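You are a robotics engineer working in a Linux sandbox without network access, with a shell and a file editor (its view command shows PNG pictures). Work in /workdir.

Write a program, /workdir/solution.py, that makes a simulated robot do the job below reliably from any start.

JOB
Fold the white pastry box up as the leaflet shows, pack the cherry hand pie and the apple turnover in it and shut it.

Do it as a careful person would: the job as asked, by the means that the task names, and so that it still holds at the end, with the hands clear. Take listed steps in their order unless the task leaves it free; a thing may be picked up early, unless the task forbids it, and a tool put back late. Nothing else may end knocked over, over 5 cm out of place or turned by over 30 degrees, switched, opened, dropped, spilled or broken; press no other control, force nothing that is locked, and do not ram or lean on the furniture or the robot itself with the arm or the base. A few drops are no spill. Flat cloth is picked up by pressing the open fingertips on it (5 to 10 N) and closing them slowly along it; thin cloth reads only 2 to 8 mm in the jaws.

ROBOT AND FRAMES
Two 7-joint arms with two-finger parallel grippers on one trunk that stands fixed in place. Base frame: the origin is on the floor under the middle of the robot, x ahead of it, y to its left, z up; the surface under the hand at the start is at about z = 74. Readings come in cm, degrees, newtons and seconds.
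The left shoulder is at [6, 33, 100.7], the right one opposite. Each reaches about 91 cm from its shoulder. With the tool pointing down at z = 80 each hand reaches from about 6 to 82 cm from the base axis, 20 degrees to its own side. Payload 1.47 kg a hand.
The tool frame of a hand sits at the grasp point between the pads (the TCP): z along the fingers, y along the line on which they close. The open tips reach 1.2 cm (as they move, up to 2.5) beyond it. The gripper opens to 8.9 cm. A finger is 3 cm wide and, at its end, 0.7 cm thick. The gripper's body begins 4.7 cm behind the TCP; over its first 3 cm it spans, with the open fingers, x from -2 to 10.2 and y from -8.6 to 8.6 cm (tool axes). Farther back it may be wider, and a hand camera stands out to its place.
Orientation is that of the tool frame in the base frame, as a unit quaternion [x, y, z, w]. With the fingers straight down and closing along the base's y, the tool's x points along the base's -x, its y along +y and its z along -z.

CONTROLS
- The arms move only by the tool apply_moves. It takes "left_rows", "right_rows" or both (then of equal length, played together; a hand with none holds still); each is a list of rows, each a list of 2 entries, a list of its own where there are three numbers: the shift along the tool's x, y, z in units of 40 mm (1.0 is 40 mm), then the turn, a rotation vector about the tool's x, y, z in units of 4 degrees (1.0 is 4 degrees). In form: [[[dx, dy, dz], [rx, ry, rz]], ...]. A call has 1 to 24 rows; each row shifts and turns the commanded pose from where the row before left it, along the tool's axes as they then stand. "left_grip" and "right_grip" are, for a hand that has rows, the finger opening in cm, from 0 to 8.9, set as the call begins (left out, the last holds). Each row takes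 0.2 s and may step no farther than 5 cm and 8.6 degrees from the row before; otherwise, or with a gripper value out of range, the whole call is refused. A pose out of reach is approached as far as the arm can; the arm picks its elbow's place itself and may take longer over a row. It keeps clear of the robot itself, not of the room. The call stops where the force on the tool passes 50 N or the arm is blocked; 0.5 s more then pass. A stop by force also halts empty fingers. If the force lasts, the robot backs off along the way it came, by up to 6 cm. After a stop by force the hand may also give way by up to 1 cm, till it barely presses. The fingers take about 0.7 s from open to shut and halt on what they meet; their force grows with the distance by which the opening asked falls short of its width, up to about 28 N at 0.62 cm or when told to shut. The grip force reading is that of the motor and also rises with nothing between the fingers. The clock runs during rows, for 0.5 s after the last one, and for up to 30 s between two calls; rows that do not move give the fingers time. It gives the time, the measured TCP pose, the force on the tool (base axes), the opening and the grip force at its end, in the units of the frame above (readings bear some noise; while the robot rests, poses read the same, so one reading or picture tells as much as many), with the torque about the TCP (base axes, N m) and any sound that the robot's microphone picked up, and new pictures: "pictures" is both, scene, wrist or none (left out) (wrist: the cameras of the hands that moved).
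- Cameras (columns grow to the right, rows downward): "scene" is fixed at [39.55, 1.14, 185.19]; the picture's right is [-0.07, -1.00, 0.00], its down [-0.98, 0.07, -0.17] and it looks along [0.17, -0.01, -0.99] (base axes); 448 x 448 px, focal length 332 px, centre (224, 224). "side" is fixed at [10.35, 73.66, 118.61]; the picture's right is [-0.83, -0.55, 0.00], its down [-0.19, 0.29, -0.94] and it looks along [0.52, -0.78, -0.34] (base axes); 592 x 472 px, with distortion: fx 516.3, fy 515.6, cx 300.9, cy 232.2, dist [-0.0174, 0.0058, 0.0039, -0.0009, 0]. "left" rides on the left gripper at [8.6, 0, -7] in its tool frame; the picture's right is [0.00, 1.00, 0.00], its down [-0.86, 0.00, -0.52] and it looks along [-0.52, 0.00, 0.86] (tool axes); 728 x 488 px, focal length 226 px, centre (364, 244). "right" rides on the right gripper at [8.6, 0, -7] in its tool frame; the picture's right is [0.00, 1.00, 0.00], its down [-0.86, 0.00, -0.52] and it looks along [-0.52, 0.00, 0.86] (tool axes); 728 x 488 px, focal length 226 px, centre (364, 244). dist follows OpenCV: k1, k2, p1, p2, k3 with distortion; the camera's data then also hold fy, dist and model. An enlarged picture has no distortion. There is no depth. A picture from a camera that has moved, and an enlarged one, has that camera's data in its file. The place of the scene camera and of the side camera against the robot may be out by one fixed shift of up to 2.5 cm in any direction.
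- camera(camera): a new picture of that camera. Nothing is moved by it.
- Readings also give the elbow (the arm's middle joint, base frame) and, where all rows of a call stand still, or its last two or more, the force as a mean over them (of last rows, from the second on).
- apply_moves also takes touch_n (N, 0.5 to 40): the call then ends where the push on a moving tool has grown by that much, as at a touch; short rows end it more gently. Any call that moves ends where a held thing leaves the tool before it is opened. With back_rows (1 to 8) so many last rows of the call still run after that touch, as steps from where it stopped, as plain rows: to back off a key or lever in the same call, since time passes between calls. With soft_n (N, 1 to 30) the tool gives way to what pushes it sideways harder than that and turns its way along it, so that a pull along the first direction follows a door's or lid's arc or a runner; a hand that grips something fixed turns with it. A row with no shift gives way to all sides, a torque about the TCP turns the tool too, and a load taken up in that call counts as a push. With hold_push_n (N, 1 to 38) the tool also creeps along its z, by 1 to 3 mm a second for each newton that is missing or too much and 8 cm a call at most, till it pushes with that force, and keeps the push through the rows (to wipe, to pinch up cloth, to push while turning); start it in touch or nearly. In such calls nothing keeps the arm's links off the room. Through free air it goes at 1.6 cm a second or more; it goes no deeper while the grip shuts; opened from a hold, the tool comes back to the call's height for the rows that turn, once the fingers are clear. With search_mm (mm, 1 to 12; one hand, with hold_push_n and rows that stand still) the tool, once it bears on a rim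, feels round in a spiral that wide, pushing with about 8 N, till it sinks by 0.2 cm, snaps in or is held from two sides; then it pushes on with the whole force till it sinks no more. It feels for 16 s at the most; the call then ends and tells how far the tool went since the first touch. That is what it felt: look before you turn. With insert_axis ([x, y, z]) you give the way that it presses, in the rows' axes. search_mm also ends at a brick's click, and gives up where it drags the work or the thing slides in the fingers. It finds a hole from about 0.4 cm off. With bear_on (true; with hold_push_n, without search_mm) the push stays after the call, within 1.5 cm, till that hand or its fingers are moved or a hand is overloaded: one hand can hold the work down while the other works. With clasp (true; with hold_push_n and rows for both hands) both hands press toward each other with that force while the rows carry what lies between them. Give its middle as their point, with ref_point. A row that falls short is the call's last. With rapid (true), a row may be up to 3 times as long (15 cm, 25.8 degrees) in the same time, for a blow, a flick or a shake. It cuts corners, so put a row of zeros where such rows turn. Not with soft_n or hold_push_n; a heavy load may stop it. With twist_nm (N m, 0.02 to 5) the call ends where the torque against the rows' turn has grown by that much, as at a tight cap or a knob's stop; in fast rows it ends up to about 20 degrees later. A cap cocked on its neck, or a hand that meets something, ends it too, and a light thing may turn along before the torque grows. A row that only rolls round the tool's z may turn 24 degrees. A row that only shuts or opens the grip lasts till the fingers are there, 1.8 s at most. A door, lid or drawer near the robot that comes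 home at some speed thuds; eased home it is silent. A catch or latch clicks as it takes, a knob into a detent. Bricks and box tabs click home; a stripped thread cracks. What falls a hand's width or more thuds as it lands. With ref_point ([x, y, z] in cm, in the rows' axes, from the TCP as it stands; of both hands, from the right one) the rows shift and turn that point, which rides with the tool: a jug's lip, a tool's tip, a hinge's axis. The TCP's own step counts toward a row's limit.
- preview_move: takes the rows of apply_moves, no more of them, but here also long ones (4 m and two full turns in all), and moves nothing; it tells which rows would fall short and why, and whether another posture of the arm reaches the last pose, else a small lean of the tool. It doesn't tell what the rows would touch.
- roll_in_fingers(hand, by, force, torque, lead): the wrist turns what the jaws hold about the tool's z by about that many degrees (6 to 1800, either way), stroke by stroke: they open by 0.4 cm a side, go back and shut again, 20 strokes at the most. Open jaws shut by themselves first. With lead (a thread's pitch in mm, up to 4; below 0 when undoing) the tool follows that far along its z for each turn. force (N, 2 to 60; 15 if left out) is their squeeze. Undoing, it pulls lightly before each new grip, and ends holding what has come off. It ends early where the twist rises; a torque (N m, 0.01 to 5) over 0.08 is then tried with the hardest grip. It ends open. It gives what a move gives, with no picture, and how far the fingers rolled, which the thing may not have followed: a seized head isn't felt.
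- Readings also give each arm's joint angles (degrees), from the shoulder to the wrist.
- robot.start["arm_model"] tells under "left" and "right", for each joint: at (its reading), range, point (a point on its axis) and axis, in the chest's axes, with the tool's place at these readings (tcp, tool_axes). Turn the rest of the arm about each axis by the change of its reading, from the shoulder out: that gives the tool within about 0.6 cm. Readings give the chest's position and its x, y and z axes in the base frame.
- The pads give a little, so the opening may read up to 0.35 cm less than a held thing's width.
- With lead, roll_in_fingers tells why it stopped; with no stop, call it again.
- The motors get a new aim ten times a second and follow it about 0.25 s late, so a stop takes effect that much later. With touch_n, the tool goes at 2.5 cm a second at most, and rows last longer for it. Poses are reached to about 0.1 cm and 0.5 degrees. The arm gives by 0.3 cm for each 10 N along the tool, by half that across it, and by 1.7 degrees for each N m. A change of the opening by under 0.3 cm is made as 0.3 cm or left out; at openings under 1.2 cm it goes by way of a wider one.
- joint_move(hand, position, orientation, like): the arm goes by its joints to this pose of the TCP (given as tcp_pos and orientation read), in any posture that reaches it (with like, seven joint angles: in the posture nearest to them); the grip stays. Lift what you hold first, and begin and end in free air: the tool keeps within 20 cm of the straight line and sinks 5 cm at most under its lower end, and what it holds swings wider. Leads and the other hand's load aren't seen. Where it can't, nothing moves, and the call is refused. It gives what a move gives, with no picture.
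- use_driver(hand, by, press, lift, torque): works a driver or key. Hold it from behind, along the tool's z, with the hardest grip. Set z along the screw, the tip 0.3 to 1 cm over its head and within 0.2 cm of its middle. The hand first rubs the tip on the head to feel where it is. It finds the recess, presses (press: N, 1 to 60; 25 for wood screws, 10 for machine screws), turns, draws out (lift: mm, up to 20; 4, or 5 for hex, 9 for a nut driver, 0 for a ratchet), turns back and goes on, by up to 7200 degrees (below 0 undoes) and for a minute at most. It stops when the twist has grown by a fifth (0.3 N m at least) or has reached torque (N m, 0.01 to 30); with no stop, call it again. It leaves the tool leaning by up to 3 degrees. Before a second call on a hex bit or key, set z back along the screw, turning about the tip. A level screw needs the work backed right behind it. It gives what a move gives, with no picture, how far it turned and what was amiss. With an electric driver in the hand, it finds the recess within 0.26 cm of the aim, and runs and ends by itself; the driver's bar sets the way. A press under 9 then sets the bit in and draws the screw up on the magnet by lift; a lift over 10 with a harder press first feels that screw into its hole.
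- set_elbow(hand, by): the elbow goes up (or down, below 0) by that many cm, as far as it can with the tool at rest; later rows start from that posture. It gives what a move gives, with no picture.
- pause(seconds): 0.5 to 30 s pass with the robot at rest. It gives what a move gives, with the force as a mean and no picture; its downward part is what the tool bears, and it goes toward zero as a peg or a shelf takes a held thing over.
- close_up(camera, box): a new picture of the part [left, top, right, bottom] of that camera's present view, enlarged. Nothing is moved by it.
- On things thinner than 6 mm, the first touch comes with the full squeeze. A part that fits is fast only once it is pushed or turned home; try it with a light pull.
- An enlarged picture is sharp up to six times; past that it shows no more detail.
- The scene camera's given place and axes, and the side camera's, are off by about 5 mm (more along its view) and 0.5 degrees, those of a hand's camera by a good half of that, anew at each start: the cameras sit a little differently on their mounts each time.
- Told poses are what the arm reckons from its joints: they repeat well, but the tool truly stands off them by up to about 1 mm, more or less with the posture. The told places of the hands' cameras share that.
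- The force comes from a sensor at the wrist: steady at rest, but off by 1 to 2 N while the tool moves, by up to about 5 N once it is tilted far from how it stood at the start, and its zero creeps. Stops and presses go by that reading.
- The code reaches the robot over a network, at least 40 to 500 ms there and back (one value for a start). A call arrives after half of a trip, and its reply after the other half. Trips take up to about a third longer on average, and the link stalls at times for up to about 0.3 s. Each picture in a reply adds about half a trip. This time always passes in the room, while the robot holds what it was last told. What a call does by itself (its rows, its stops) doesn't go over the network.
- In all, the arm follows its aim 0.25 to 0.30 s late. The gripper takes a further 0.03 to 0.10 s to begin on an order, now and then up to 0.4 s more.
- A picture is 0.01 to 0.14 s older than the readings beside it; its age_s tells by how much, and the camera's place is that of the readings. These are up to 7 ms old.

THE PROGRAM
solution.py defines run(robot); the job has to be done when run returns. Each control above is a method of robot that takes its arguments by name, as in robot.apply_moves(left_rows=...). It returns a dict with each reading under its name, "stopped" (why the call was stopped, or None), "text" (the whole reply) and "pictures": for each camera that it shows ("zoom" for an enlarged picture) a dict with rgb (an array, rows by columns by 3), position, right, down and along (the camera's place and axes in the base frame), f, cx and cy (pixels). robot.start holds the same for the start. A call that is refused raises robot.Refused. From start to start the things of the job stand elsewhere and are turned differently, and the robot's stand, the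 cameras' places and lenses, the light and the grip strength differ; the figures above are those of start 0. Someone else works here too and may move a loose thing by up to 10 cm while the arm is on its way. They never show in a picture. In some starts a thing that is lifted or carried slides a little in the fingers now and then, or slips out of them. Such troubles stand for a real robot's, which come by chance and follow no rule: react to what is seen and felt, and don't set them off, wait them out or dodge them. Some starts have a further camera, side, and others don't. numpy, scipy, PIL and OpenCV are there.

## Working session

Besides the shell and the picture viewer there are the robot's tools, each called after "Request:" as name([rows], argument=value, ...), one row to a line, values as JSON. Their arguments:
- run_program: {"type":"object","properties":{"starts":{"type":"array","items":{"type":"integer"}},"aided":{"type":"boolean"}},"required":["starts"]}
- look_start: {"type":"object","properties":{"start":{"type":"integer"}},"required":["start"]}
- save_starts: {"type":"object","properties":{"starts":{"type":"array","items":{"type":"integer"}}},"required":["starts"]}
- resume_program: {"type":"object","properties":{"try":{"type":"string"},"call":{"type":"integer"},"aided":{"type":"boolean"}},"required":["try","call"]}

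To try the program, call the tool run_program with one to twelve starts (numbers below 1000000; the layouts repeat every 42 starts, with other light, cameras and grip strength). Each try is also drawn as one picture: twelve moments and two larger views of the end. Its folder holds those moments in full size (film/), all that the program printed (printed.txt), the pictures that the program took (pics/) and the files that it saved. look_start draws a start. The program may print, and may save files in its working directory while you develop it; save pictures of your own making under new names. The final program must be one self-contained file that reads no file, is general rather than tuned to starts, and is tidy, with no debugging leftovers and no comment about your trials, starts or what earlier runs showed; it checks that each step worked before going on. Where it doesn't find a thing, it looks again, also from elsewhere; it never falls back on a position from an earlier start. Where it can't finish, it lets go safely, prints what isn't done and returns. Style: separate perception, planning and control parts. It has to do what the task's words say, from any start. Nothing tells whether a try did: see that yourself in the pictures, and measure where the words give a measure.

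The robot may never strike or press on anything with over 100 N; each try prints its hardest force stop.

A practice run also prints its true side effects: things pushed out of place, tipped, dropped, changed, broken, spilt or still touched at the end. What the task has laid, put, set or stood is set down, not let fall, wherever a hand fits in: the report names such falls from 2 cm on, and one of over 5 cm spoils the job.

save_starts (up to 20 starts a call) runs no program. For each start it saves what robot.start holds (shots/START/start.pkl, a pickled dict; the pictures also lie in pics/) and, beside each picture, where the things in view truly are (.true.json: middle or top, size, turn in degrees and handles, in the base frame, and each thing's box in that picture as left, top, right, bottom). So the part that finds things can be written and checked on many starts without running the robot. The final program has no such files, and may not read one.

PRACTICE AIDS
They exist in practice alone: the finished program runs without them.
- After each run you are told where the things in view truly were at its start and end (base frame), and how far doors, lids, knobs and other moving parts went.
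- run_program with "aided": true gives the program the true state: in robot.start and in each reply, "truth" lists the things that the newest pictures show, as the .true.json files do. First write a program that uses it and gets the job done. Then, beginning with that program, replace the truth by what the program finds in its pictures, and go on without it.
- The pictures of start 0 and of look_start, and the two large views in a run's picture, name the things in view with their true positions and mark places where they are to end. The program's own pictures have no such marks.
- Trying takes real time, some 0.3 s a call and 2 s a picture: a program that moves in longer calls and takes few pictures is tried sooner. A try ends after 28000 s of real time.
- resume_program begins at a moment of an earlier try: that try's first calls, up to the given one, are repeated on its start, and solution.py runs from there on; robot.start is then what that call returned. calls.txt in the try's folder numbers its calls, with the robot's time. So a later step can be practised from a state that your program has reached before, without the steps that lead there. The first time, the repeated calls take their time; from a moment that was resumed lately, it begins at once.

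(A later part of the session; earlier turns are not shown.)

```bash
cd /workdir && cat dev/dbg.py dev/mk.sh dev/h23.py dev/e6.py dev/e8.py dev/e9.py
```

```text
# ---------------- development aids ----------------
np.set_printoptions(precision=2, suppress=True, linewidth=200)
SHORT={'left side':'LS','right side':'RS','left front ear':'LFE','right front ear':'RFE','left back ear':'LBE','right back ear':'RBE','front wall':'FW','wall top':'WT','inner wall':'IW','back wall':'BW','lid':'LID','lid flap':'FL','left lid wing':'LW','right lid wing':'RW'}
TRUTH={}; FRESH=set(); NCALL=[0]; CAMS={}
def _note(rep):
    FRESH.clear()
    for t in rep.get('truth',[]) or []:
        k=t['name'].replace('white pastry box ',''); TRUTH[k]=t; FRESH.add(k)
_call=Body.call
def _dcall(self,control,**a):
    NCALL[0]+=1
    rep=_call(self,control,**a); _note(rep)
    tx=rep.get('text','')
    for line in tx.split('\n'):
        if any(w in line for w in ('sound','click','thud','heard','short','clear of')): print('   !!',NCALL[0],line[:170])
    return rep
Body.call=_dcall
def true_box():
    t=TRUTH['white pastry box']
    return BoxFrame(t['centre'],t['yaw']+90,74.0)
def angs(*ks): return ' '.join(f"{v}={TRUTH[k]['now']:.0f}" for k,v in SHORT.items() if k in FRESH and 'now' in TRUTH[k] and ((not ks and abs(TRUTH[k]['now'])>1.5) or v in ks))
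def log(tag,arm=None,*ks,q=False):
    t=TRUTH.get('white pastry box'); s=f"[{NCALL[0]}] {tag} | box {t['centre']} {t['yaw']:.0f} {t['tilt']} {angs(*ks)}" if t else f"[{NCALL[0]}] {tag}"
    if arm: s+=f" | tip {arm.tip} F {arm.force}"+(f" q {np.round(arm.reading('joint angles')).astype(int)}" if q else '')
    print(s)
def snap(body,P,size=45,c='side'):
    if c not in CAMS: CAMS[c]=body.robot.start.get('pictures',{}).get(c) or body.picture(c)
    cam=CAMS[c]; d=np.asarray(P,float)-cam['position']; z=d@cam['along']; u=cam['cx']+cam['f']*(d@cam['right'])/z; v=cam['cy']+cam['f']*(d@cam['down'])/z
    H,W=cam['rgb'].shape[:2]; w=min(cam['f']*size/z/2,W/2); h=w*H/W
    u=np.clip(u,w,W-w); v=np.clip(v,h,H-h)
    return body.close_up(c,[u-w,v-h,u+w,v+h])
def begin(robot):
    import pickle
    if 'arm_model' not in robot.start:
        robot.start['arm_model']=ARM_MODEL
    _note(robot.start); return Body(robot)
ARM_MODEL={'left': {'at': [-31.6, -15.95, -17.18, 120.78, -4.79, 74.7, 133.17], 'range': [[-175.0, 175.0], [-116.0, 118.0], [-175.0, 175.0], [-3.0, 181.0], [-175.0, 175.0], [-95.0, 178.0], [-175.0, 175.0]], 'point': [[6.0, 33.0, 0.0], [6.0, 33.0, 0.0], [-0.86, 28.78, 28.17], [2.44, 32.63, 29.55], [25.94, 58.67, 27.86], [25.94, 58.67, 27.86], [31.12, 64.19, 18.14]], 'axis': [[0.0, 0.0, -1.0], [-0.524, 0.8517, 0.0], [0.234, 0.144, -0.9615], [-0.7425, 0.6649, -0.0812], [-0.659, -0.7034, 0.2665], [-0.7299, 0.6836, -0.0007], [0.0014, 0.0025, 1.0]], 'slides': [False, False, False, False, False, False, False], 'tcp': [31.1, 64.15, 3.16], 'tool_axes': [[-1.0, -0.0008, 0.0014], [-0.0008, 1.0, -0.0025], [-0.0014, -0.0025, -1.0]]}, 'right': {'at': [-12.89, 7.95, -23.72, 96.86, 3.3, 75.94, 142.79], 'range': [[-175.0, 175.0], [-116.0, 118.0], [-175.0, 175.0], [-3.0, 181.0], [-175.0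, 175.0], [-95.0, 178.0], [-175.0, 175.0]], 'point': [[6.0, -33.0, 0.0], [6.0, -33.0, 0.0], [9.95, -33.9, 29.02], [14.12, -37.03, 28.35], [42.34, -57.9, 27.5], [42.34, -57.9, 27.5], [48.39, -62.49, 17.79]], 'axis': [[0.0, 0.0, 1.0], [0.2231, 0.9748, 0.0], [0.1348, -0.0309, 0.9904], [0.5927, 0.8035, -0.0556], [0.7723, -0.5865, -0.244], [0.6048, 0.7964, 0.0001], [-0.0008, 0.0007, -1.0]], 'slides': [False, False, False, False, False, False, False], 'tcp': [48.38, -62.48, 2.81], 'tool_axes': [[-1.0, 0.0001, 0.0008], [0.0001, 1.0, 0.0007], [-0.0008, 0.0007, -1.0]]}}
#!/bin/bash
cd /workdir; cat src/*.py dev/dbg.py "$@" > solution.py; python3 -m py_compile solution.py
def hold(arm,P,axes,N=15,h=88):
    arm.travel(pose_at(P+1.0*UP,axes),h,grip=0); arm.bear(N)
def carry(b,F,B,T):
    g=lambda X:(X.at(0,-8.75,5),aim(-UP,X.u))
    F.move(F.route(shifted(g(B),5*UP),86),grip=4); F.move(g(B),2); F.set_grip(0); F.move(g(T),1.5); F.set_grip(3); F.shift(6*UP)
def dirn(B,a): return B.v*cosd(a)+UP*sind(a)
def face_pose(B,bw,lid,r,tilt,u=0):
    P=B.at(u,HALF_V,CARD/2)+WALL_HEIGHT*dirn(B,bw)+r*dirn(B,bw+lid)+CARD/2*dirn(B,bw+lid-90)
    return pose_at(P,aim(leaning(B.v,tilt),B.v),(-BLADE_HALF_WIDTH if bw+lid+tilt<180 else BLADE_HALF_WIDTH,0,TIP))
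def flap_pose(B,lid,fl,r=3.3,tilt=35,u=0):
    P=B.at(u,HALF_V,CARD/2)+WALL_HEIGHT*UP+LID_LENGTH*dirn(B,90+lid)+r*dirn(B,90+lid+fl)+CARD/2*dirn(B,lid+fl)
    return pose_at(P,aim(leaning(-B.v,tilt),-B.v),(-BLADE_HALF_WIDTH,0,TIP))
def hold(arm,P,axes,N=15,h=88):
    arm.travel(pose_at(P+0.5*UP,axes),h,grip=0); arm.bear(N)
def run(robot):
    b=begin(robot); B=true_box(); F,L=b.right,b.left
    R=aim(-UP,[1,0,0])
    F.travel(pose_at([33,-30,73],R),90,grip=0); log('F',F,q=True)
    F.shift([4,0,0],step=0.2,touch_n=2); edge=F.tip[0]+1.5; print('edge',edge); F.shift([-1,0,0])
    T=BoxFrame((edge+11,-8),90,74)
    pts={F:(0,-17),L:(0,27)}
    for a,p in pts.items(): a.travel(pose_at(B.at(*p,0.6),R),88,grip=0); log('over',a,q=True)
    b.move({F:[F.pose],L:[L.pose]},settle=3,hold_push_n=15); log('press',F); log('press',L)
    b.move({a:[shifted(a.pose,T.at(*p)-B.at(*p))] for a,p in pts.items()},step=1.0,hold_push_n=15); log('drag',F); log('drag',L)
    b.move({a:[shifted(a.pose,5*UP)] for a in pts}); b.picture('side'); log('dragged')
    B=true_box(); V=B.at(0,0,6)
    hold(F,B.at(13,-4),aim(-UP,B.v*-1+B.u*0.0),15); log('hold',F,q=True)
    B=true_box()
    def lift(a): return fold_pose(B.at(HALF_U,4,CARD/2),B.u,2*HALF_U+SIDE_HEIGHT,a,20,1)
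    L.travel(shifted(lift(0),-1.5*B.u),88); log('L at',L,q=True)
    L.move(shifted(lift(0),0.15*B.u),SLOW); log('touch',L)
    for a0,a1 in ((0,8),(8,25),(25,45),(45,55)):
        L.move([shifted(lift(a),0.15*B.u) for a in sweep(a0,a1,2)],1.0,settle=2); snap(b,V,55); log(f'T{a1}',L,q=True)
    L.move([lift(a) for a in sweep(55,0,3)],1.5); L.shift(-2*B.u); log('down',L); F.shift(5*UP); snap(b,V,55); log('released',F)
def hold(arm,P,axes,N=15,h=88):
    arm.travel(pose_at(P+0.6*UP,axes),h,grip=0); arm.bear(N)
def run(robot):
    b=begin(robot); b.picture('scene'); B=true_box(); F,L=b.right,b.left
    V=B.at(0,0,4)
    L.shift(18*UP); F.shift(8*UP)
    hold(L,B.at(-2,4),aim(leaning(B.v,20),B.v),20,90); log('hold',L,q=True)
    B=true_box()
    def f(a,tilt=0): return fold_pose(B.at(HALF_U,-4,CARD/2),-B.u,SIDE_HEIGHT,a,tilt,-1,depth=1.5)
    F.travel(shifted(f(19),1.5*B.u),86)
    F.move([f(a) for a in sweep(19,162,6)],1.0,settle=2); snap(b,V,45); log('far',F)
    F.move([f(a) for a in sweep(162,75,10)],1.5); b.picture('scene'); log('rel',F)
    F.shift(8*UP); L.move(shifted(L.pose,10*UP)); L.shift(B.along(-12,8,0))
    hold(F,B.at(1,-4),aim(leaning(-B.v,20),-B.v),20,86); b.picture('scene'); log('hold',F,q=True)
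    B=true_box()
    def n(a): return fold_pose(B.at(-HALF_U,4,CARD/2),B.u,SIDE_HEIGHT,a,20,1,depth=1.5)
    L.travel(shifted(n(0),-1.5*B.u),86); log('L at',L,q=True)
    L.move([shifted(n(a),0.15*B.u) for a in sweep(0,60,5)]+[n(a) for a in sweep(66,138,6)],1.0,settle=2); snap(b,V,45); log('near',L)
    L.move([n(a) for a in sweep(138,60,10)],1.5); b.picture('scene'); log('rel',L)
    L.move([n(a) for a in sweep(60,138,10)],1.5); b.call('pause',seconds=15); b.picture('scene'); log('near',L)
    L.move([n(a) for a in sweep(138,60,10)],1.5); b.picture('scene'); log('rel',L)
    L.move([n(a) for a in sweep(60,162,10)],1.5,settle=2); b.picture('scene'); log('near',L)
    L.move([n(a) for a in sweep(162,75,10)],1.5); b.picture('scene'); log('rel',L)
    L.shift(8*UP)
    for end,arm,other in ((1,L,F),(-1,F,L)):
        if end<0:
            L.shift(B.along(0,8,6)); F.shift(12*UP); F.shift(-12*B.v)
            hold(L,B.at(0,3),aim(leaning(B.v,20),B.v),20,88)
        for side in (-1,1):
            b.picture('scene'); B=true_box(); sa=TRUTH['right side' if side>0 else 'left side']['now']
            def e(a): return ear_pose(B,side,end,sa,a)
            arm.travel(e(-55),86); log('at',arm,q=True)
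            arm.move([e(a) for a in sweep(-55,152,10)],1.2,settle=2); snap(b,V,45); log(f'ear {side} {end}',arm)
            arm.move([e(a) for a in sweep(152,70,12)],1.5); arm.shift(6*UP); b.picture('scene'); log('rel',arm)
    L.shift(12*UP); snap(b,V,45); log('end')
def hold(arm,P,axes,N=15,h=88):
    arm.travel(pose_at(P+0.6*UP,axes),h,grip=0); arm.bear(N)
def jaw_pose(B,v,w,gap,tilt,finger,u=0):
    axes=aim(leaning(-B.v,tilt),B.u); s=np.sign(axes[:,1]@B.v)*finger
    return pose_at(B.at(u,v,w),axes,(0,s*gap/2,TIP))
def run(robot):
    b=begin(robot); b.picture('scene'); B=true_box(); F,L=b.right,b.left
    V=B.at(0,-6,5)
    L.shift(B.along(-6,6,2))
    hold(F,B.at(0,-13),aim(leaning(-B.v,15),B.u),15,88); log('hold',F,q=True)
    b.picture('scene'); B=true_box(); sa=TRUTH['left side']['now']
    c=-B.u*cosd(sa)+UP*sind(sa)
    grip=(B.at(-HALF_U,3)+4.2*c, aim(-(c*cosd(25)+B.v*sind(25)),B.v))
    L.travel(shifted(grip,5*c),88,grip=4); L.move(grip,1.5); L.set_grip(0); log('pinch',L,q=True); print(L.gap)
    ax=np.cross(B.v,UP); H=B.at(0,-HALF_V,CARD/2)
    L.move([swung(grip,H,ax,a) for a in sweep(0,40,4)],1.2,settle=3); snap(b,V,55); log('T',L,q=True)
    L.move([swung(grip,H,ax,a) for a in sweep(40,12,4)],1.5); F.shift(B.along(0,-4,9)); L.move([swung(grip,H,ax,a) for a in sweep(12,0,4)],1.5)
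    L.set_grip(3); L.shift(7*c); snap(b,V,45); log('after T',L)
    hold(L,B.at(0,3),aim(leaning(B.v,20),B.v),20,86); b.picture('scene'); log('hold',L); B=true_box()
    def f(a): return fold_pose(B.at(0,-HALF_V,CARD/2),B.v,11.0,a,20,-1,depth=1.8)
    F.travel(shifted(f(13),-2*B.v),88); log('F at',F,q=True)
    for a0,a1 in ((13,50),(50,90)):
        F.move([f(a) for a in sweep(a0,a1,5)],1.2,settle=2); snap(b,V,40); log(f'FW{a1}',F)
    def r(rho): return fold_pose(B.at(0,-HALF_V+0.3,WALL_HEIGHT+0.3),B.v,5.4,90+rho,20,-1,depth=1.8)
    for a0,a1 in ((0,45),(45,90)):
        F.move([r(a) for a in sweep(a0,a1,8)],1.0,settle=2); snap(b,V,40); log(f'roll{a1}',F)
    F.move([r(a) for a in sweep(90,20,10)]+[shifted(r(20),B.along(0,-8,1))],1.5); snap(b,V,40); log('rel',F)
    g=5.0
    F.travel(jaw_pose(B,-17,7.6,g,25,1),86,grip=g); snap(b,V,40); log('jaws',F,q=True)
    F.move([jaw_pose(B,-6.2,7.7,g,25,1)],1.0,settle=2); snap(b,V,40); log('push',F)
    F.move([jaw_pose(B,-5.2,6.6,g,25,1),jaw_pose(B,-5.0,5.2,g,25,1)],0.7,settle=2); snap(b,V,40); log('down',F)
    for g,tilt,w in ((4.4,18,2.6),(3.6,8,2.2),(2.6,0,2.0),(1.6,0,1.5)):
        F.move([jaw_pose(B,-9.15,w,g,tilt,-1)],0.5,grip=g,settle=2); snap(b,V,40); log(f'gap{g}',F); print(F.gap,F.reading('grasp_force'))
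    F.move([jaw_pose(B,-9.15,1.2,0.7,0,-1)],0.5,grip=0,settle=4); snap(b,V,40); log('pinch',F); print(F.gap,F.reading('grasp_force'))
    F.set_grip(3); F.shift(8*UP); snap(b,V,40); log('end',F)
```

```bash
cd /workdir && for f in e10 e11 e13 e14 e25 e27 e23 e24 e26; do echo "#### $f"; cat dev/$f.py; done
```

```text
#### e10
def hold(arm,P,axes,N=15,h=88):
    arm.travel(pose_at(P+0.6*UP,axes),h,grip=0); arm.bear(N)
def jaw_pose(B,v,w,gap,tilt,finger,u=0):
    axes=aim(leaning(-B.v,tilt),B.u); s=np.sign(axes[:,1]@B.v)*finger
    return pose_at(B.at(u,v,w),axes,(0,s*gap/2,TIP))
def wall_point(fw,rho,r):
    d=lambda a: np.array([-cosd(a),sind(a)])
    return np.array([-HALF_V,CARD/2])+WALL_HEIGHT*d(fw)+RIM*d(fw+rho/2)+r*d(fw+rho)
def run(robot):
    b=begin(robot); b.picture('scene'); B=true_box(); F,L=b.right,b.left
    V=B.at(0,-8,5)
    F.shift(B.along(0,-9,2),2); snap(b,V,40); log('rel',F)
    L.shift(3*UP); hold(L,B.at(0,5),aim(leaning(B.v,25),B.v),20,80); b.picture('scene'); B=true_box(); log('hold',L,q=True)
    def grip(fw,rho,r=5.6): return (B.at(0,*wall_point(fw,rho,r)),aim(leaning(-B.v,90-fw-rho),B.u))
    F.travel(grip(48,0,11),88,grip=4.5); F.move(grip(48,0),1.5); F.set_grip(0); snap(b,V,40); log('pinch',F,q=True); print(F.gap)
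    F.move([grip(48-23*k,95*k) for k in np.linspace(0,1,14)],1.0,settle=10); snap(b,V,40); log('turned',F,q=True)
    F.move([grip(25+15*k,95-50*k) for k in np.linspace(0,1,6)],1.0); F.set_grip(4); F.move(grip(40,45,10),2); snap(b,V,40); log('let go',F,q=True)
    g=5.0
    F.travel(jaw_pose(B,-17,7.2,g,25,1),86,grip=g); log('jaws',F,q=True)
    for fw,rho in ((55,60),(70,75),(82,90),(85,105)):
        F.move([jaw_pose(B,*wall_point(fw,rho,3.8)+[-0.3*cosd(fw+rho-90),0.2],g,25,1)],0.7,settle=2); snap(b,V,30); log(f'push {fw} {rho}',F)
    for g,tilt,w in ((4.4,15,2.4),(3.6,8,2.2),(2.6,0,2.0),(1.6,0,1.5)):
        t=F.move([jaw_pose(B,-9.2,w,g,tilt,-1)],0.5,grip=g,settle=2,touch_n=20); snap(b,V,30); log(f'gap{g} {t}',F); print(F.gap,F.reading('grasp_force'))
        if t: return
    F.move([jaw_pose(B,-9.15,1.2,0.7,0,-1)],0.5,grip=0,settle=4); snap(b,V,30); log('pinch',F); print(F.gap,F.reading('grasp_force'))
    F.set_grip(3); F.shift(8*UP); snap(b,V,30); log('end',F)
#### e11
def jaw_pose(B,v,w,gap,tilt,finger,u=0):
    axes=aim(leaning(-B.v,tilt),B.u); s=np.sign(axes[:,1]@B.v)*finger
    return pose_at(B.at(u,v,w),axes,(0,s*gap/2,TIP))
def run(robot):
    b=begin(robot); b.picture('scene'); B=true_box(); F,L=b.right,b.left
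    V=B.at(-3,-8,4); K=('LS','LFE','RFE','FW','WT','IW')
    g=5.0
    F.travel(jaw_pose(B,-17,7.2,g,25,1),86,grip=g); log('jaws',F,q=True)
    for v,w,tilt in ((-9,7.6,25),(-6.6,7.0,25),(-5.8,6.0,25),(-5.5,5.0,22),(-5.2,4.0,15),(-5.0,3.0,10),(-5.0,2.3,5)):
        F.move([jaw_pose(B,v,w,g,tilt,1)],0.7,settle=2); snap(b,V,26); log(f'push {v} {w}',F,*K)
    for g,v,w in ((4.0,-9.7,2.0),(3.0,-9.5,1.8),(2.0,-9.4,1.6),(1.3,-9.3,1.3)):
        F.move([jaw_pose(B,v,w,g,0,-1)],0.5,grip=g,settle=2); snap(b,V,26); log(f'gap{g}',F,*K); print(F.gap,F.reading('grasp_force'))
    F.move([jaw_pose(B,-9.15,1.2,0.7,0,-1)],0.5,grip=0,settle=4); snap(b,V,26); log('pinch',F,*K); print(F.gap,F.reading('grasp_force'))
    F.set_grip(3); F.shift(8*UP); snap(b,V,26); log('end',F)
#### e13
def run(robot):
    b=begin(robot); b.picture('scene'); B=true_box(); F,L=b.right,b.left
    V=B.at(-3,-8,4); K=('LS','LFE','RFE','FW','WT','IW')
    F.set_grip(1.3); F.shift(B.along(5.5,0,0.3),1.0); F.set_grip(0.75,3); snap(b,V,26); log('loose',F,*K); print(F.gap,F.reading('grasp_force'))
    L.shift(9*UP)
    ax=aim(leaning(-B.u*0.6+B.v*0.8,25),B.v)
    L.travel(pose_at(B.at(-5,-8.7,7),ax),86); log('L over',L,q=True)
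    L.move(shifted(L.pose,-2*UP),0.15,touch_n=3); snap(b,V,26); log('touch',L,*K)
    for i in range(5):
        L.move([shifted(L.pose,-0.3*UP)],0.15,settle=2); snap(b,V,26); log('down',L,*K); print(F.gap,F.reading('grasp_force'))
        if L.force[2]>30: break
    F.set_grip(0,3); snap(b,V,26); log('squeeze',F,*K); print(F.gap,F.reading('grasp_force'))
    L.shift(5*UP); F.set_grip(3); snap(b,V,26); log('open',F,*K)
    F.shift(8*UP); snap(b,V,26); log('end',F)
#### e14
def run(robot):
    b=begin(robot); b.picture('scene'); B=true_box(); F,L=b.right,b.left
    V=B.at(-3,-8,4); K=('LS','LFE','RFE','FW','WT','IW')
    for i in range(9):
        L.move([shifted(L.pose,-0.3*UP)],0.15,settle=2); snap(b,V,26); log('down',L,*K); print(F.gap,F.reading('grasp_force'),F.force)
        if L.force[2]>36: break
    F.set_grip(0,3); snap(b,V,26); log('squeeze',F,*K); print(F.gap,F.reading('grasp_force'))
    L.shift(5*UP); F.set_grip(3); snap(b,V,26); log('open',F,*K)
    F.shift(8*UP); snap(b,V,26); log('end',F)
#### e25
def lid_point(B,beta,u,v,h=0): return B.at(u,HALF_V,CARD/2)+(v-HALF_V)*dirn(B,beta)+h*dirn(B,beta+90)
def wing_grip(B,beta,side,th,slant,cam,back=0):
    a=dirn(B,beta); out=side*B.u*cosd(th)+dirn(B,beta+90)*sind(th)
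    hand=a*cosd(slant)+out*sind(slant)
    return pose_at(lid_point(B,beta,side*LID_HALF_U,27.5)+2.9*out+back*hand,aim(-hand,cam*out))
def flap_grip(B,beta,ph,back=0):
    d=dirn(B,beta+ph)
    return pose_at(lid_point(B,beta,0,LID_V+LID_LENGTH)+(1.6+back)*d,aim(-d,B.u))
def run(robot):
    b=begin(robot); b.picture('scene'); B=true_box(); F,L=b.right,b.left
    K=('BW','LID','FL','LW','RW','LBE','RBE','WT')
    L.shift(B.along(-5,25,3))
    carry(b,F,B,BoxFrame((46.6,-10),90,74)); b.picture('scene'); B=true_box(); log('moved'); V=B.at(0,14,8)
    hold(F,B.at(0,-2),aim(leaning(-B.v,20),B.u),20,86); b.picture('scene'); B=true_box()
    for side in (-1,1):
        def e(a): return ear_pose(B,side,1,90,a)
        L.travel(e(55),86)
        L.move([e(a) for a in sweep(55,168,10)],1.2,settle=10)
        L.move([e(a) for a in sweep(168,80,12)],1.5); L.shift(6*UP); b.picture('scene'); log('rel',L,*K)
    B=true_box()
    def q(a,u=-12.3): return fold_pose(B.at(u,HALF_V,CARD/2),-B.v,29.9-HALF_V,a,45,-1,depth=2.0)
    L.travel(shifted(q(0),4*B.v),88); log('L at',L,q=True); snap(b,V,55)
    L.move([q(a) for a in sweep(0,30,3)],1.0,settle=2); snap(b,V,55); log('30',L,*K)
    L.move([q(a) for a in sweep(33,88,4)],1.2,settle=8); snap(b,V,55); log('90',L,*K,q=True)
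    L.move([q(a) for a in sweep(88,40,6)],1.5); L.shift(B.along(-4,5,0)); snap(b,V,55); log('rel',L,*K)
    beta=TRUTH['back wall']['now']-1.5
    for side,slant,cam in ((-1,25,-1),(1,10,1)):
        g=lambda th,back=0: wing_grip(B,beta,side,th,slant,cam,back)
        L.move(L.route(g(0,7),100),grip=5); L.move(g(0),1.5); L.set_grip(0); snap(b,V,55); log('pinch',L,*K,q=True); print(L.gap)
        L.move([g(t) for t in sweep(0,90,7)],1.0,settle=3); snap(b,V,55); log('turned',L,*K,q=True)
        L.move([g(t) for t in sweep(90,45,7)],1.0); L.set_grip(3); L.move(g(45,7),2); b.picture('scene'); log('rel',L,*K)
    g=lambda be,ph,back=0: flap_grip(B,be,ph,back)
    L.move(L.route(g(beta,0,7),100),grip=5); L.move(g(beta,0),1.5); L.set_grip(0); snap(b,V,55); log('pinch',L,*K,q=True); print(L.gap)
    L.move([g(beta+(12-beta)*k,112*k) for k in np.linspace(0,1,16)],1.0,settle=3); snap(b,V,55); log('turned',L,*K,q=True)
    L.move([g(12+(30-12)*k,112-52*k) for k in np.linspace(0,1,8)],1.0); L.set_grip(4); L.move(g(30,60,7),2); snap(b,V,55); log('rel',L,*K)
#### e27
def lid_point(B,beta,u,v,h=0): return B.at(u,HALF_V,CARD/2)+(v-HALF_V)*dirn(B,beta)+h*dirn(B,beta+90)
def run(robot):
    b=begin(robot); b.picture('scene'); B=true_box(); F,L=b.right,b.left
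    K=('BW','LID','FL','LW','RW','WT'); V=B.at(0,16,6)
    away=B.along(-0.34,0.94); tilt=38; ax=aim(leaning(away,tilt),away)
    def q(a):
        P=lid_point(B,a,-12.4,29.7,-CARD/2)
        k=np.clip((a-(90-tilt-12))/12,0,1)
        return pose_at(P+2.0*((1-k)*ax[:,2]+k*unit(-dirn(B,a)+0.3*B.u)),ax,(-1.5,0,TIP))
    L.travel(shifted(q(0),3*away),88); log('L at',L,q=True); snap(b,V,55)
    L.move([q(a) for a in sweep(0,30,3)],1.0,settle=2); snap(b,V,55); log('30',L,*K)
    L.move([q(a) for a in sweep(33,92,4)],1.2,settle=3); snap(b,V,55); log('90',L,*K,q=True)
    L.move([q(a) for a in sweep(92,35,6)],1.5); L.shift(B.along(-3,5,0)); b.picture('scene'); log('rel',L,*K)
    F.shift(12*UP); b.picture('scene'); B=true_box(); log('free',F,*K)
    fa=aim(leaning(-B.v,20),B.u)
    for name in ('near','far','flap'):
        u={'near':2,'far':-2,'flap':0}[name]
        fp=lambda a: pose_at(lid_point(B,a,u,19,0.1),fa,(0,-0.65*np.sign(fa[:,1]@B.v),TIP))
        F.move(F.route(fp(45),90)); F.move([fp(a) for a in sweep(45,14,8)],1.2); snap(b,V,55); log('F on lid',F,*K)
        if name=='flap':
            inward=-B.v; top=112
            f=lambda a: fold_pose(B.at(0,LID_V+LID_LENGTH,CARD/2),inward,FLAP_HEIGHT,a,25,-1,depth=1.6,floor=74.15)
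        else:
            s=1 if name=='far' else -1; inward=-s*B.u; top=172
            f=lambda a: fold_pose(B.at(s*LID_HALF_U,26.5,CARD/2),inward,WING_HEIGHT,a,np.interp(a,[60,130],[25,0]),-s,depth=1.6,floor=74.15)
        L.travel(shifted(f(26),-4*inward+0.5*UP),88); L.move(f(26),1.0); snap(b,V,55); log('L under',L,*K,q=True)
        F.move([fp(a) for a in sweep(14,3,4)],0.4); F.bear(15); snap(b,V,55); log('pressed',F,*K)
        L.move([f(a) for a in sweep(26,top,6)],1.0,settle=8); b.picture('scene'); log('swept',L,*K)
        L.move([f(a) for a in sweep(top,top*0.4,10)],1.5); L.shift(-2*inward+10*UP); L.shift(B.along(0,10,4))
        F.move([fp(a) for a in sweep(8,45,8)],1.2); b.picture('scene'); B=true_box(); log('rel',F,*K)
    snap(b,V,55)
#### e23
def hold(arm,P,axes,N=15,h=88):
    arm.travel(pose_at(P+1.0*UP,axes),h,grip=0); arm.bear(N)
def carry(b,F,B,T):
    g=lambda X:(X.at(0,-8.75,5),aim(-UP,X.u))
    F.move(F.route(shifted(g(B),5*UP),86),grip=4); F.move(g(B),2); F.set_grip(0); F.move(g(T),1.5); F.set_grip(3); F.shift(6*UP)
def dirn(B,a): return B.v*cosd(a)+UP*sind(a)
def face_pose(B,bw,lid,r,tilt,u=0):
    P=B.at(u,HALF_V,CARD/2)+WALL_HEIGHT*dirn(B,bw)+r*dirn(B,bw+lid)+CARD/2*dirn(B,bw+lid-90)
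    return pose_at(P,aim(leaning(B.v,tilt),B.v),(-BLADE_HALF_WIDTH if bw+lid+tilt<180 else BLADE_HALF_WIDTH,0,TIP))
def flap_pose(B,lid,fl,r=3.3,tilt=35,u=0):
    P=B.at(u,HALF_V,CARD/2)+WALL_HEIGHT*UP+LID_LENGTH*dirn(B,90+lid)+r*dirn(B,90+lid+fl)+CARD/2*dirn(B,lid+fl)
    return pose_at(P,aim(leaning(-B.v,tilt),-B.v),(-BLADE_HALF_WIDTH,0,TIP))
def run(robot):
    b=begin(robot); b.picture('scene'); B=true_box(); F,L=b.right,b.left; V=B.at(0,20,4)
    K=('BW','LID','FL','LW','RW','LBE','RBE','WT')
    def p(a,u): return fold_pose(B.at(u,LID_V+LID_LENGTH,CARD/2),-B.v,FLAP_HEIGHT,a,np.interp(a,[90,140],[20,0]),-1,depth=1.3)
    L.move([shifted(p(a,-7.3),-0.15*B.v) for a in sweep(0,50,5)]+[p(55,-3)]+[p(a,-1) for a in sweep(60,112,6)],1.0,settle=2); b.picture('scene'); log('flap',L,*K)
    L.move([p(a,-1) for a in sweep(112,40,10)],1.5); L.shift(9*UP); F.shift(10*UP); b.picture('scene'); log('rel',L,*K); B=true_box()
    carry(b,F,B,BoxFrame((47,-10),90,74)); b.picture('scene'); B=true_box(); V=B.at(0,4,8)
    hold(F,B.at(0,-2),aim(leaning(-B.v,20),B.u),15,86); b.picture('scene'); B=true_box()
    for side in (-1,1):
        def e(a): return ear_pose(B,side,1,90,a)
        L.travel(e(55),86)
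        L.move([e(a) for a in sweep(55,168,10)],1.2,settle=10)
        L.move([e(a) for a in sweep(168,80,12)],1.5); L.shift(6*UP); b.picture('scene'); log('rel',L,*K)
    B=true_box()
    grip=(B.at(-8.6,26,4.4), aim(leaning(B.v,35),-B.v))
    L.move(L.route(shifted(grip,5*UP),88),grip=4); L.move(grip,1.5); L.set_grip(0)
    ax=np.cross(B.v,UP); H=B.at(0,HALF_V,CARD/2)
    L.move([swung(grip,H,ax,a) for a in sweep(0,65,4)],1.5,settle=10)
    L.move([swung(grip,H,ax,a) for a in sweep(65,35,4)],1.5); L.set_grip(4); L.shift(B.along(0,-1,9)); b.picture('scene'); log('rel',L,*K)
    L.shift(B.along(8,20,0),grip=0)
    F.shift(9*UP); F.travel(pose_at(B.at(0,-9.15,2.5),aim(leaning(-B.v,40),-B.v),(-1.5,0,TIP)),86)
    def q(a): return fold_pose(B.at(0,HALF_V,CARD/2),-B.v,22.6,a,45,-1,depth=1.0)
    L.travel(shifted(q(14),5*B.v),95); log('L at',L,q=True)
    L.move([q(a) for a in sweep(14,45,4)]+[face_pose(B,a,3,20-5.4,40) for a in sweep(50,90,4)],1.2,settle=2); snap(b,V,55); log('90',L,*K)
    L.move([face_pose(B,90,a,12,np.interp(a,[0,60],[40,20])) for a in sweep(3,66,3)],1.0,settle=2); snap(b,V,40); log(f'lid',L,*K)
#### e24
def run(robot):
    b=begin(robot); b.picture('scene'); B=true_box(); F,L=b.right,b.left; V=B.at(0,0,6)
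    K=('BW','LID','FL','LW','RW','WT')
    fp=lambda lid,fl: flap_pose(B,lid,fl,1.8,20)
    F.move(fp(62,40)); b.picture('scene'); log('F at',F,*K)
    F.move([fp(66,a) for a in sweep(50,72,4)],0.7); b.picture('scene'); log('F on',F,*K)
    L.shift(B.along(0,4,4)); b.picture('scene'); log('L off',F,*K)
    stop=pose_at(B.at(0,HALF_V+0.15,4.3),aim(leaning(B.v,25),B.v),(-1.5,0,TIP))
    L.move([shifted(stop,B.along(0,2,8)),shifted(stop,B.along(0,2,0))]); L.move(stop,0.5); snap(b,V,40); log('L stop',L,*K)
    for lid,fl in ((66,90),(68,104),(76,104),(81,100),(81,88)):
        F.move(fp(lid,fl),0.4,settle=1); snap(b,V,40); log(f'tuck {lid} {fl}',F,*K)
    F.shift(B.along(0,-2,0.2),0.5); snap(b,V,40); log('F off',F,*K)
    b.call('pause',seconds=5); b.picture('scene'); log('wait',F,*K)
    L.shift(B.along(0,6,8)); b.picture('scene'); log('L away',F,*K)
    F.shift(B.along(0,-3,9))
    top=lambda w: pose_at(B.at(0,-6,w),aim(-UP,B.u))
    F.move([top(14),top(10)]); F.move(top(5.3),0.3,touch_n=8); snap(b,V,40); log('press',F,*K)
    F.shift(10*UP); snap(b,V,40); log('rel',F,*K)
    b.call('pause',seconds=20); snap(b,V,40); log('later',F,*K)
#### e26
def preview(b,arm,path):
    rows=[]; now=arm.pose
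    for p in path:
        rows.append([(now[1].T@(p[0]-now[0])/4).tolist(),(rotvec(now[1],p[1])/4).tolist()]); now=p
    return b.robot.preview_move(**{f'{arm.name}_rows':rows[:24]})
def run(robot):
    b=begin(robot); L,R=b.left,b.right
    R.travel(pose_at([40,-45,95],aim(-UP,[1,0,0])),98,grip=0); L.travel(pose_at([40,25,95],aim(-UP,[1,0,0])),98,grip=0)
    print(L.reading('joint angles'),R.reading('joint angles'))
    r=preview(b,L,L.route(pose_at([21,0,72],aim(leaning([-1,0,0],20),[1,0,0])),88)); print(r.keys()); print(r['text'])
    for name,ax in (('robot20',aim(leaning([-1,0,0],20),[1,0,0])),('robot10',aim(leaning([-1,0,0],10),[1,0,0])),('robot20side20',aim(leaning([-1,1,0],28),[1,0,0])),('v45',aim(leaning([-.34,.94,0],45),[-.34,.94,0]))):
        print(name)
        for x in (21,25,29):
            s=''
            for y in range(-20,61,10):
                t=preview(b,L,L.route(pose_at([x,y,72],ax),86))['text']
                s+=f" {y}:"+('ok' if 'short' not in t else 'X')
            print(x,s)
```

View /workdir/start0/pics/000_scene.png

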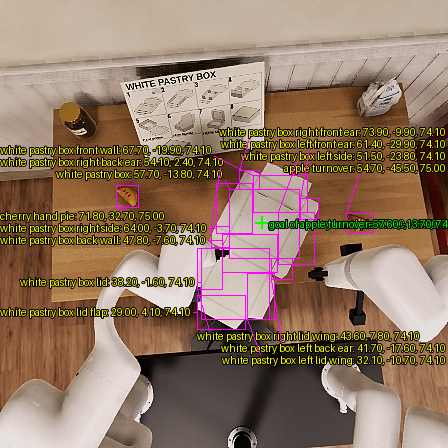

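```bash
cd /workdir && ls start0 start0/pics shots/4 shots/4/pics pics && cat shots/4/pics/000_scene.true.json 2>/dev/null | head -c 6000; cat dev/util.py dev/z.py dev/top.py dev/offline.py
```

```text
pics:
blank_scene.png
leaf_scene.png
leaf_side.png
m.png
mosaic0.png
mosaic10.png
rect0.png

shots/4:
pics
start.pkl

shots/4/pics:
000_left.json
000_left.png
000_left.true.json
000_right.json
000_right.png
000_right.true.json
000_scene.json
000_scene.png
000_scene.true.json
000_side.json
000_side.png
000_side.true.json

start0:
pics

start0/pics:
000_left.json
000_left.png
000_right.json
000_right.png
000_scene.json
000_scene.png
000_side.json
000_side.png
{"time_s": 0.0, "things": [{"name": "white pastry box", "centre": [57.3, 5.6, 74.1], "size": [18.2, 17.9, 0.2], "yaw": 1.0, "tilt": 0, "foot_top_z": [74.0, 74.2], "box": [195, 229, 284, 314]}, {"name": "cherry hand pie", "centre": [65.4, 49.8, 75.0], "size": [9.3, 4.9, 2.0], "yaw": 150.0, "tilt": 0, "foot_top_z": [74.0, 76.0], "box": [112, 162, 142, 182]}, {"name": "white pastry box inside", "top": [57.3, 5.7, 74.2], "size": [15.6, 14.6], "yaw": 1.0}, {"name": "apple turnover", "centre": [78.4, -24.9, 75.0], "size": [9.5, 5.1, 2.0], "yaw": -129.0, "tilt": 0, "foot_top_z": [74.0, 76.0], "box": [357, 250, 382, 282]}]}import json, pickle, numpy as np, cv2
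from PIL import Image
def loadpic(base):
    c=json.load(open(base+'.json')); c['rgb']=np.array(Image.open(base+'.png').convert('RGB')); return c
def proj(c,P):
    P=np.asarray(P,float)-np.array(c['position'])
    z=P@np.array(c['along']); x=P@np.array(c['right'])/z; y=P@np.array(c['down'])/z
    if 'dist' in c and c['dist'] is not None:
        k1,k2,p1,p2,k3=c['dist'][:5]; r2=x*x+y*y; g=1+k1*r2+k2*r2*r2+k3*r2**3
        x,y=x*g+2*p1*x*y+p2*(r2+2*x*x), y*g+p1*(r2+2*y*y)+2*p2*x*y
    return np.stack([c['cx']+c['f']*x, c['cy']+c.get('fy',c['f'])*y],-1)
def rect(c,centre,yaw,xr,yr,res,z):
    xs=np.arange(xr[0],xr[1],res); ys=np.arange(yr[1],yr[0],-res)
    X,Y=np.meshgrid(xs,ys); a=np.radians(yaw)
    P=np.stack([centre[0]+X*np.cos(a)-Y*np.sin(a),centre[1]+X*np.sin(a)+Y*np.cos(a),np.full_like(X,z)],-1)
    uv=(proj(c,P)-0.5).astype(np.float32)
    return cv2.remap(c['rgb'],uv[...,0],uv[...,1],cv2.INTER_CUBIC)
import sys,glob
from PIL import Image, ImageDraw
# usage: z.py run cols width first:last [kind]
run=sys.argv[1]; cols=int(sys.argv[2]); W=int(sys.argv[3]); kind=sys.argv[5] if len(sys.argv)>5 else 'zoom'
d=glob.glob(f'/workdir/runs/{run}*')[0]
fs=sorted(glob.glob(d+f'/pics/*{kind}.png'))
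sel=[]
for a in sys.argv[4].split(','):
    if ':' in a: lo,hi=a.split(':'); sel+=fs[int(lo) if lo else None:int(hi) if hi else None]
    else: sel.append(fs[int(a)])
ims=[]
for f in sel:
    im=Image.open(f).convert('RGB'); im=im.resize((W,int(W*im.height/im.width)),Image.LANCZOS); ImageDraw.Draw(im).text((3,3),f.split('/')[-1][:-4],fill=(0,255,0)); ims.append(im)
rows=[ims[i:i+cols] for i in range(0,len(ims),cols)]
H=[max(i.height for i in r) for r in rows]
out=Image.new('RGB',(W*cols,sum(H))); y=0
for r,h in zip(rows,H):
    for j,i in enumerate(r): out.paste(i,(j*W,y))
    y+=h
out.save('/workdir/pics/m.png'); print(len(fs),out.size)
import sys; sys.path.insert(0,'/workdir/dev')
from util import *
def top(c,res=0.25):
    xs=np.arange(120,0,-res); ys=np.arange(80,-80,-res); X,Y=np.meshgrid(xs,ys,indexing='ij')
    uv=(proj(c,np.stack([X,Y,np.full_like(X,74.1)],-1))-0.5).astype(np.float32)
    im=cv2.remap(np.ascontiguousarray(c['rgb']),uv[...,0],uv[...,1],cv2.INTER_LINEAR)
    for x in range(0,121,20): cv2.line(im,(0,int((120-x)/res)),(im.shape[1],int((120-x)/res)),(0,255,255),1); cv2.putText(im,str(x),(0,int((120-x)/res)-2),0,0.4,(0,255,0))
    for y in range(-80,81,20): cv2.line(im,(int((80-y)/res),0),(int((80-y)/res),im.shape[0]),(0,255,255),1)
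    return im
if __name__=='__main__':
    ims=[]
    for s in map(int,sys.argv[1:]):
        st=pickle.load(open(f'/workdir/shots/{s}/start.pkl','rb')); im=top(st['pictures']['scene'],0.4); cv2.putText(im,f'#{s}',(40,20),0,0.7,(255,0,0),2); ims.append(im)
    while len(ims)%5: ims.append(ims[0]*0)
    Image.fromarray(np.vstack([np.hstack(ims[i:i+5]) for i in range(0,len(ims),5)])).save('/workdir/pics/m.png')
import glob, pickle
exec(''.join(open(f).read() for f in sorted(glob.glob('/workdir/src/*.py'))))
np.set_printoptions(precision=1, suppress=True, linewidth=200)
st=pickle.load(open('/workdir/shots/4/start.pkl','rb'))
KIN={h:Kinematics(st['arm_model'][h],np.array(st['chest position'])) for h in ('left','right')}
```

View /workdir/pics/leaf_scene.png

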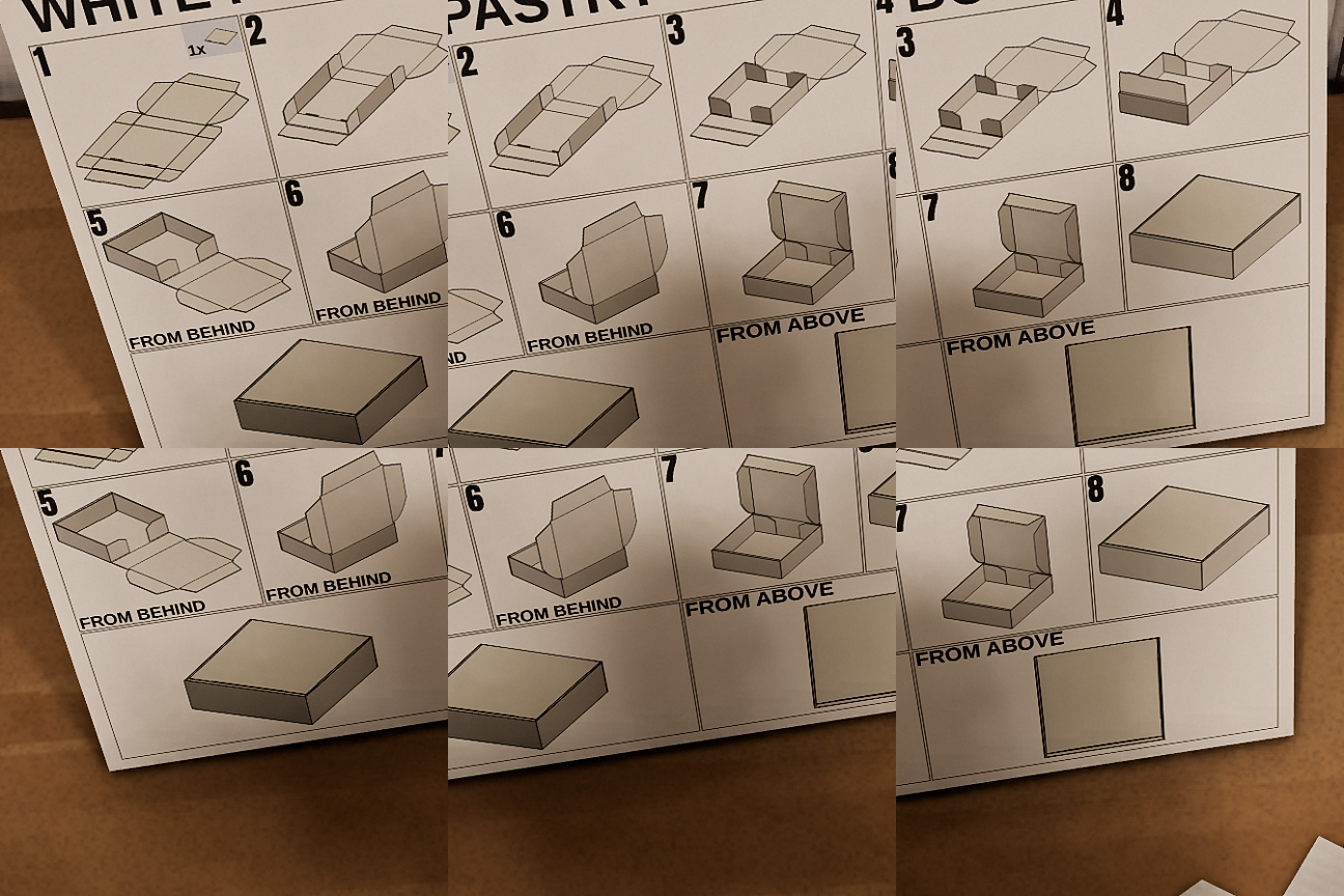

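```bash
cd /workdir && python3 dev/top.py 0 1 2 3 4 5 6 7 8 9 && cp pics/m.png pics/m0.png && python3 dev/top.py 10 11 12 13 14 15 16 17 18 19 && cp pics/m.png pics/m1.png; python3 -c "
import json,glob
for s in range(20):
    T={}
    for f in glob.glob(f'shots/{s}/pics/*.true.json'):
        for t in json.load(open(f))['things']: T[t['name']]=t
    import os
    print(s, 'side' if os.path.exists(f'shots/{s}/pics/000_side.png') else '----', *[(k[:6],T[k]['centre'][:2],T[k]['yaw']) for k in ('white pastry box','cherry hand pie','apple turnover') if k in T])
"
```

```text
0 side ('white ', [57.7, -13.8], 58.0) ('cherry', [71.8, 32.7], -139.0) ('apple ', [54.7, -45.5], 65.0)
1 side ('white ', [65.2, -17.5], 24.0) ('cherry', [74.0, 20.2], 173.0) ('apple ', [85.3, -36.7], -117.0)
2 side ('white ', [54.3, -4.6], 180.0) ('cherry', [88.2, 31.3], -24.0) ('apple ', [65.3, -50.1], 3.0)
3 side ('white ', [64.0, -7.8], 13.0) ('cherry', [62.7, 39.3], 47.0) ('apple ', [86.2, -29.6], 160.0)
4 side ('white ', [57.3, 5.6], 1.0) ('cherry', [65.4, 49.8], 150.0) ('apple ', [78.4, -24.9], -129.0)
5 side ('white ', [57.6, -0.3], 7.0) ('cherry', [74.4, 44.0], 111.0) ('apple ', [81.4, -28.7], -127.0)
6 side ('white ', [56.5, 2.7], 22.0) ('cherry', [49.1, 52.5], 148.0) ('apple ', [63.0, -32.4], -6.0)
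7 side ('white ', [51.2, 2.9], 6.0) ('cherry', [69.5, 39.6], 132.0) ('apple ', [67.6, -33.4], -74.0)
8 side ('white ', [51.9, -3.9], 3.0) ('cherry', [53.0, 41.3], 20.0) ('apple ', [54.6, -31.4], 36.0)
9 side ('white ', [62.1, 12.3], 6.0) ('cherry', [81.1, 45.8], -148.0) ('apple ', [56.6, -17.5], -88.0)
10 side ('white ', [50.2, 2.2], 34.0) ('cherry', [60.7, 31.5], 36.0) ('apple ', [77.6, -24.8], -15.0)
11 side ('white ', [60.0, -0.3], 6.0) ('cherry', [81.0, 34.7], 165.0) ('apple ', [60.2, -41.3], -155.0)
12 side ('white ', [50.0, -9.5], -20.0) ('cherry', [53.5, 33.6], 104.0) ('apple ', [61.5, -35.1], -127.0)
13 side ('white ', [52.3, 6.0], 35.0) ('cherry', [60.8, 50.1], -90.0) ('apple ', [47.1, -21.4], 108.0)
14 side ('white ', [62.9, -2.7], 28.0) ('cherry', [69.6, 45.3], 161.0) ('apple ', [77.6, -30.9], -57.0)
15 side ('white ', [59.4, -9.1], 4.0) ('cherry', [77.7, 22.1], -133.0) ('apple ', [79.8, -39.3], 163.0)
16 side ('white ', [60.6, -1.8], -150.0) ('cherry', [66.2, 22.9], -46.0) ('apple ', [68.9, -48.8], 7.0)
17 side ('white ', [56.4, -11.5], 31.0) ('cherry', [55.0, 38.7], 112.0) ('apple ', [64.4, -45.0], -100.0)
18 side ('white ', [40.2, 2.7], 165.0) ('cherry', [67.1, 34.8], -65.0) ('apple ', [60.0, -39.1], -112.0)
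19 side ('white ', [52.8, 3.1], -157.0) ('cherry', [60.8, 38.9], -101.0) ('apple ', [78.0, -39.6], -16.0)
```

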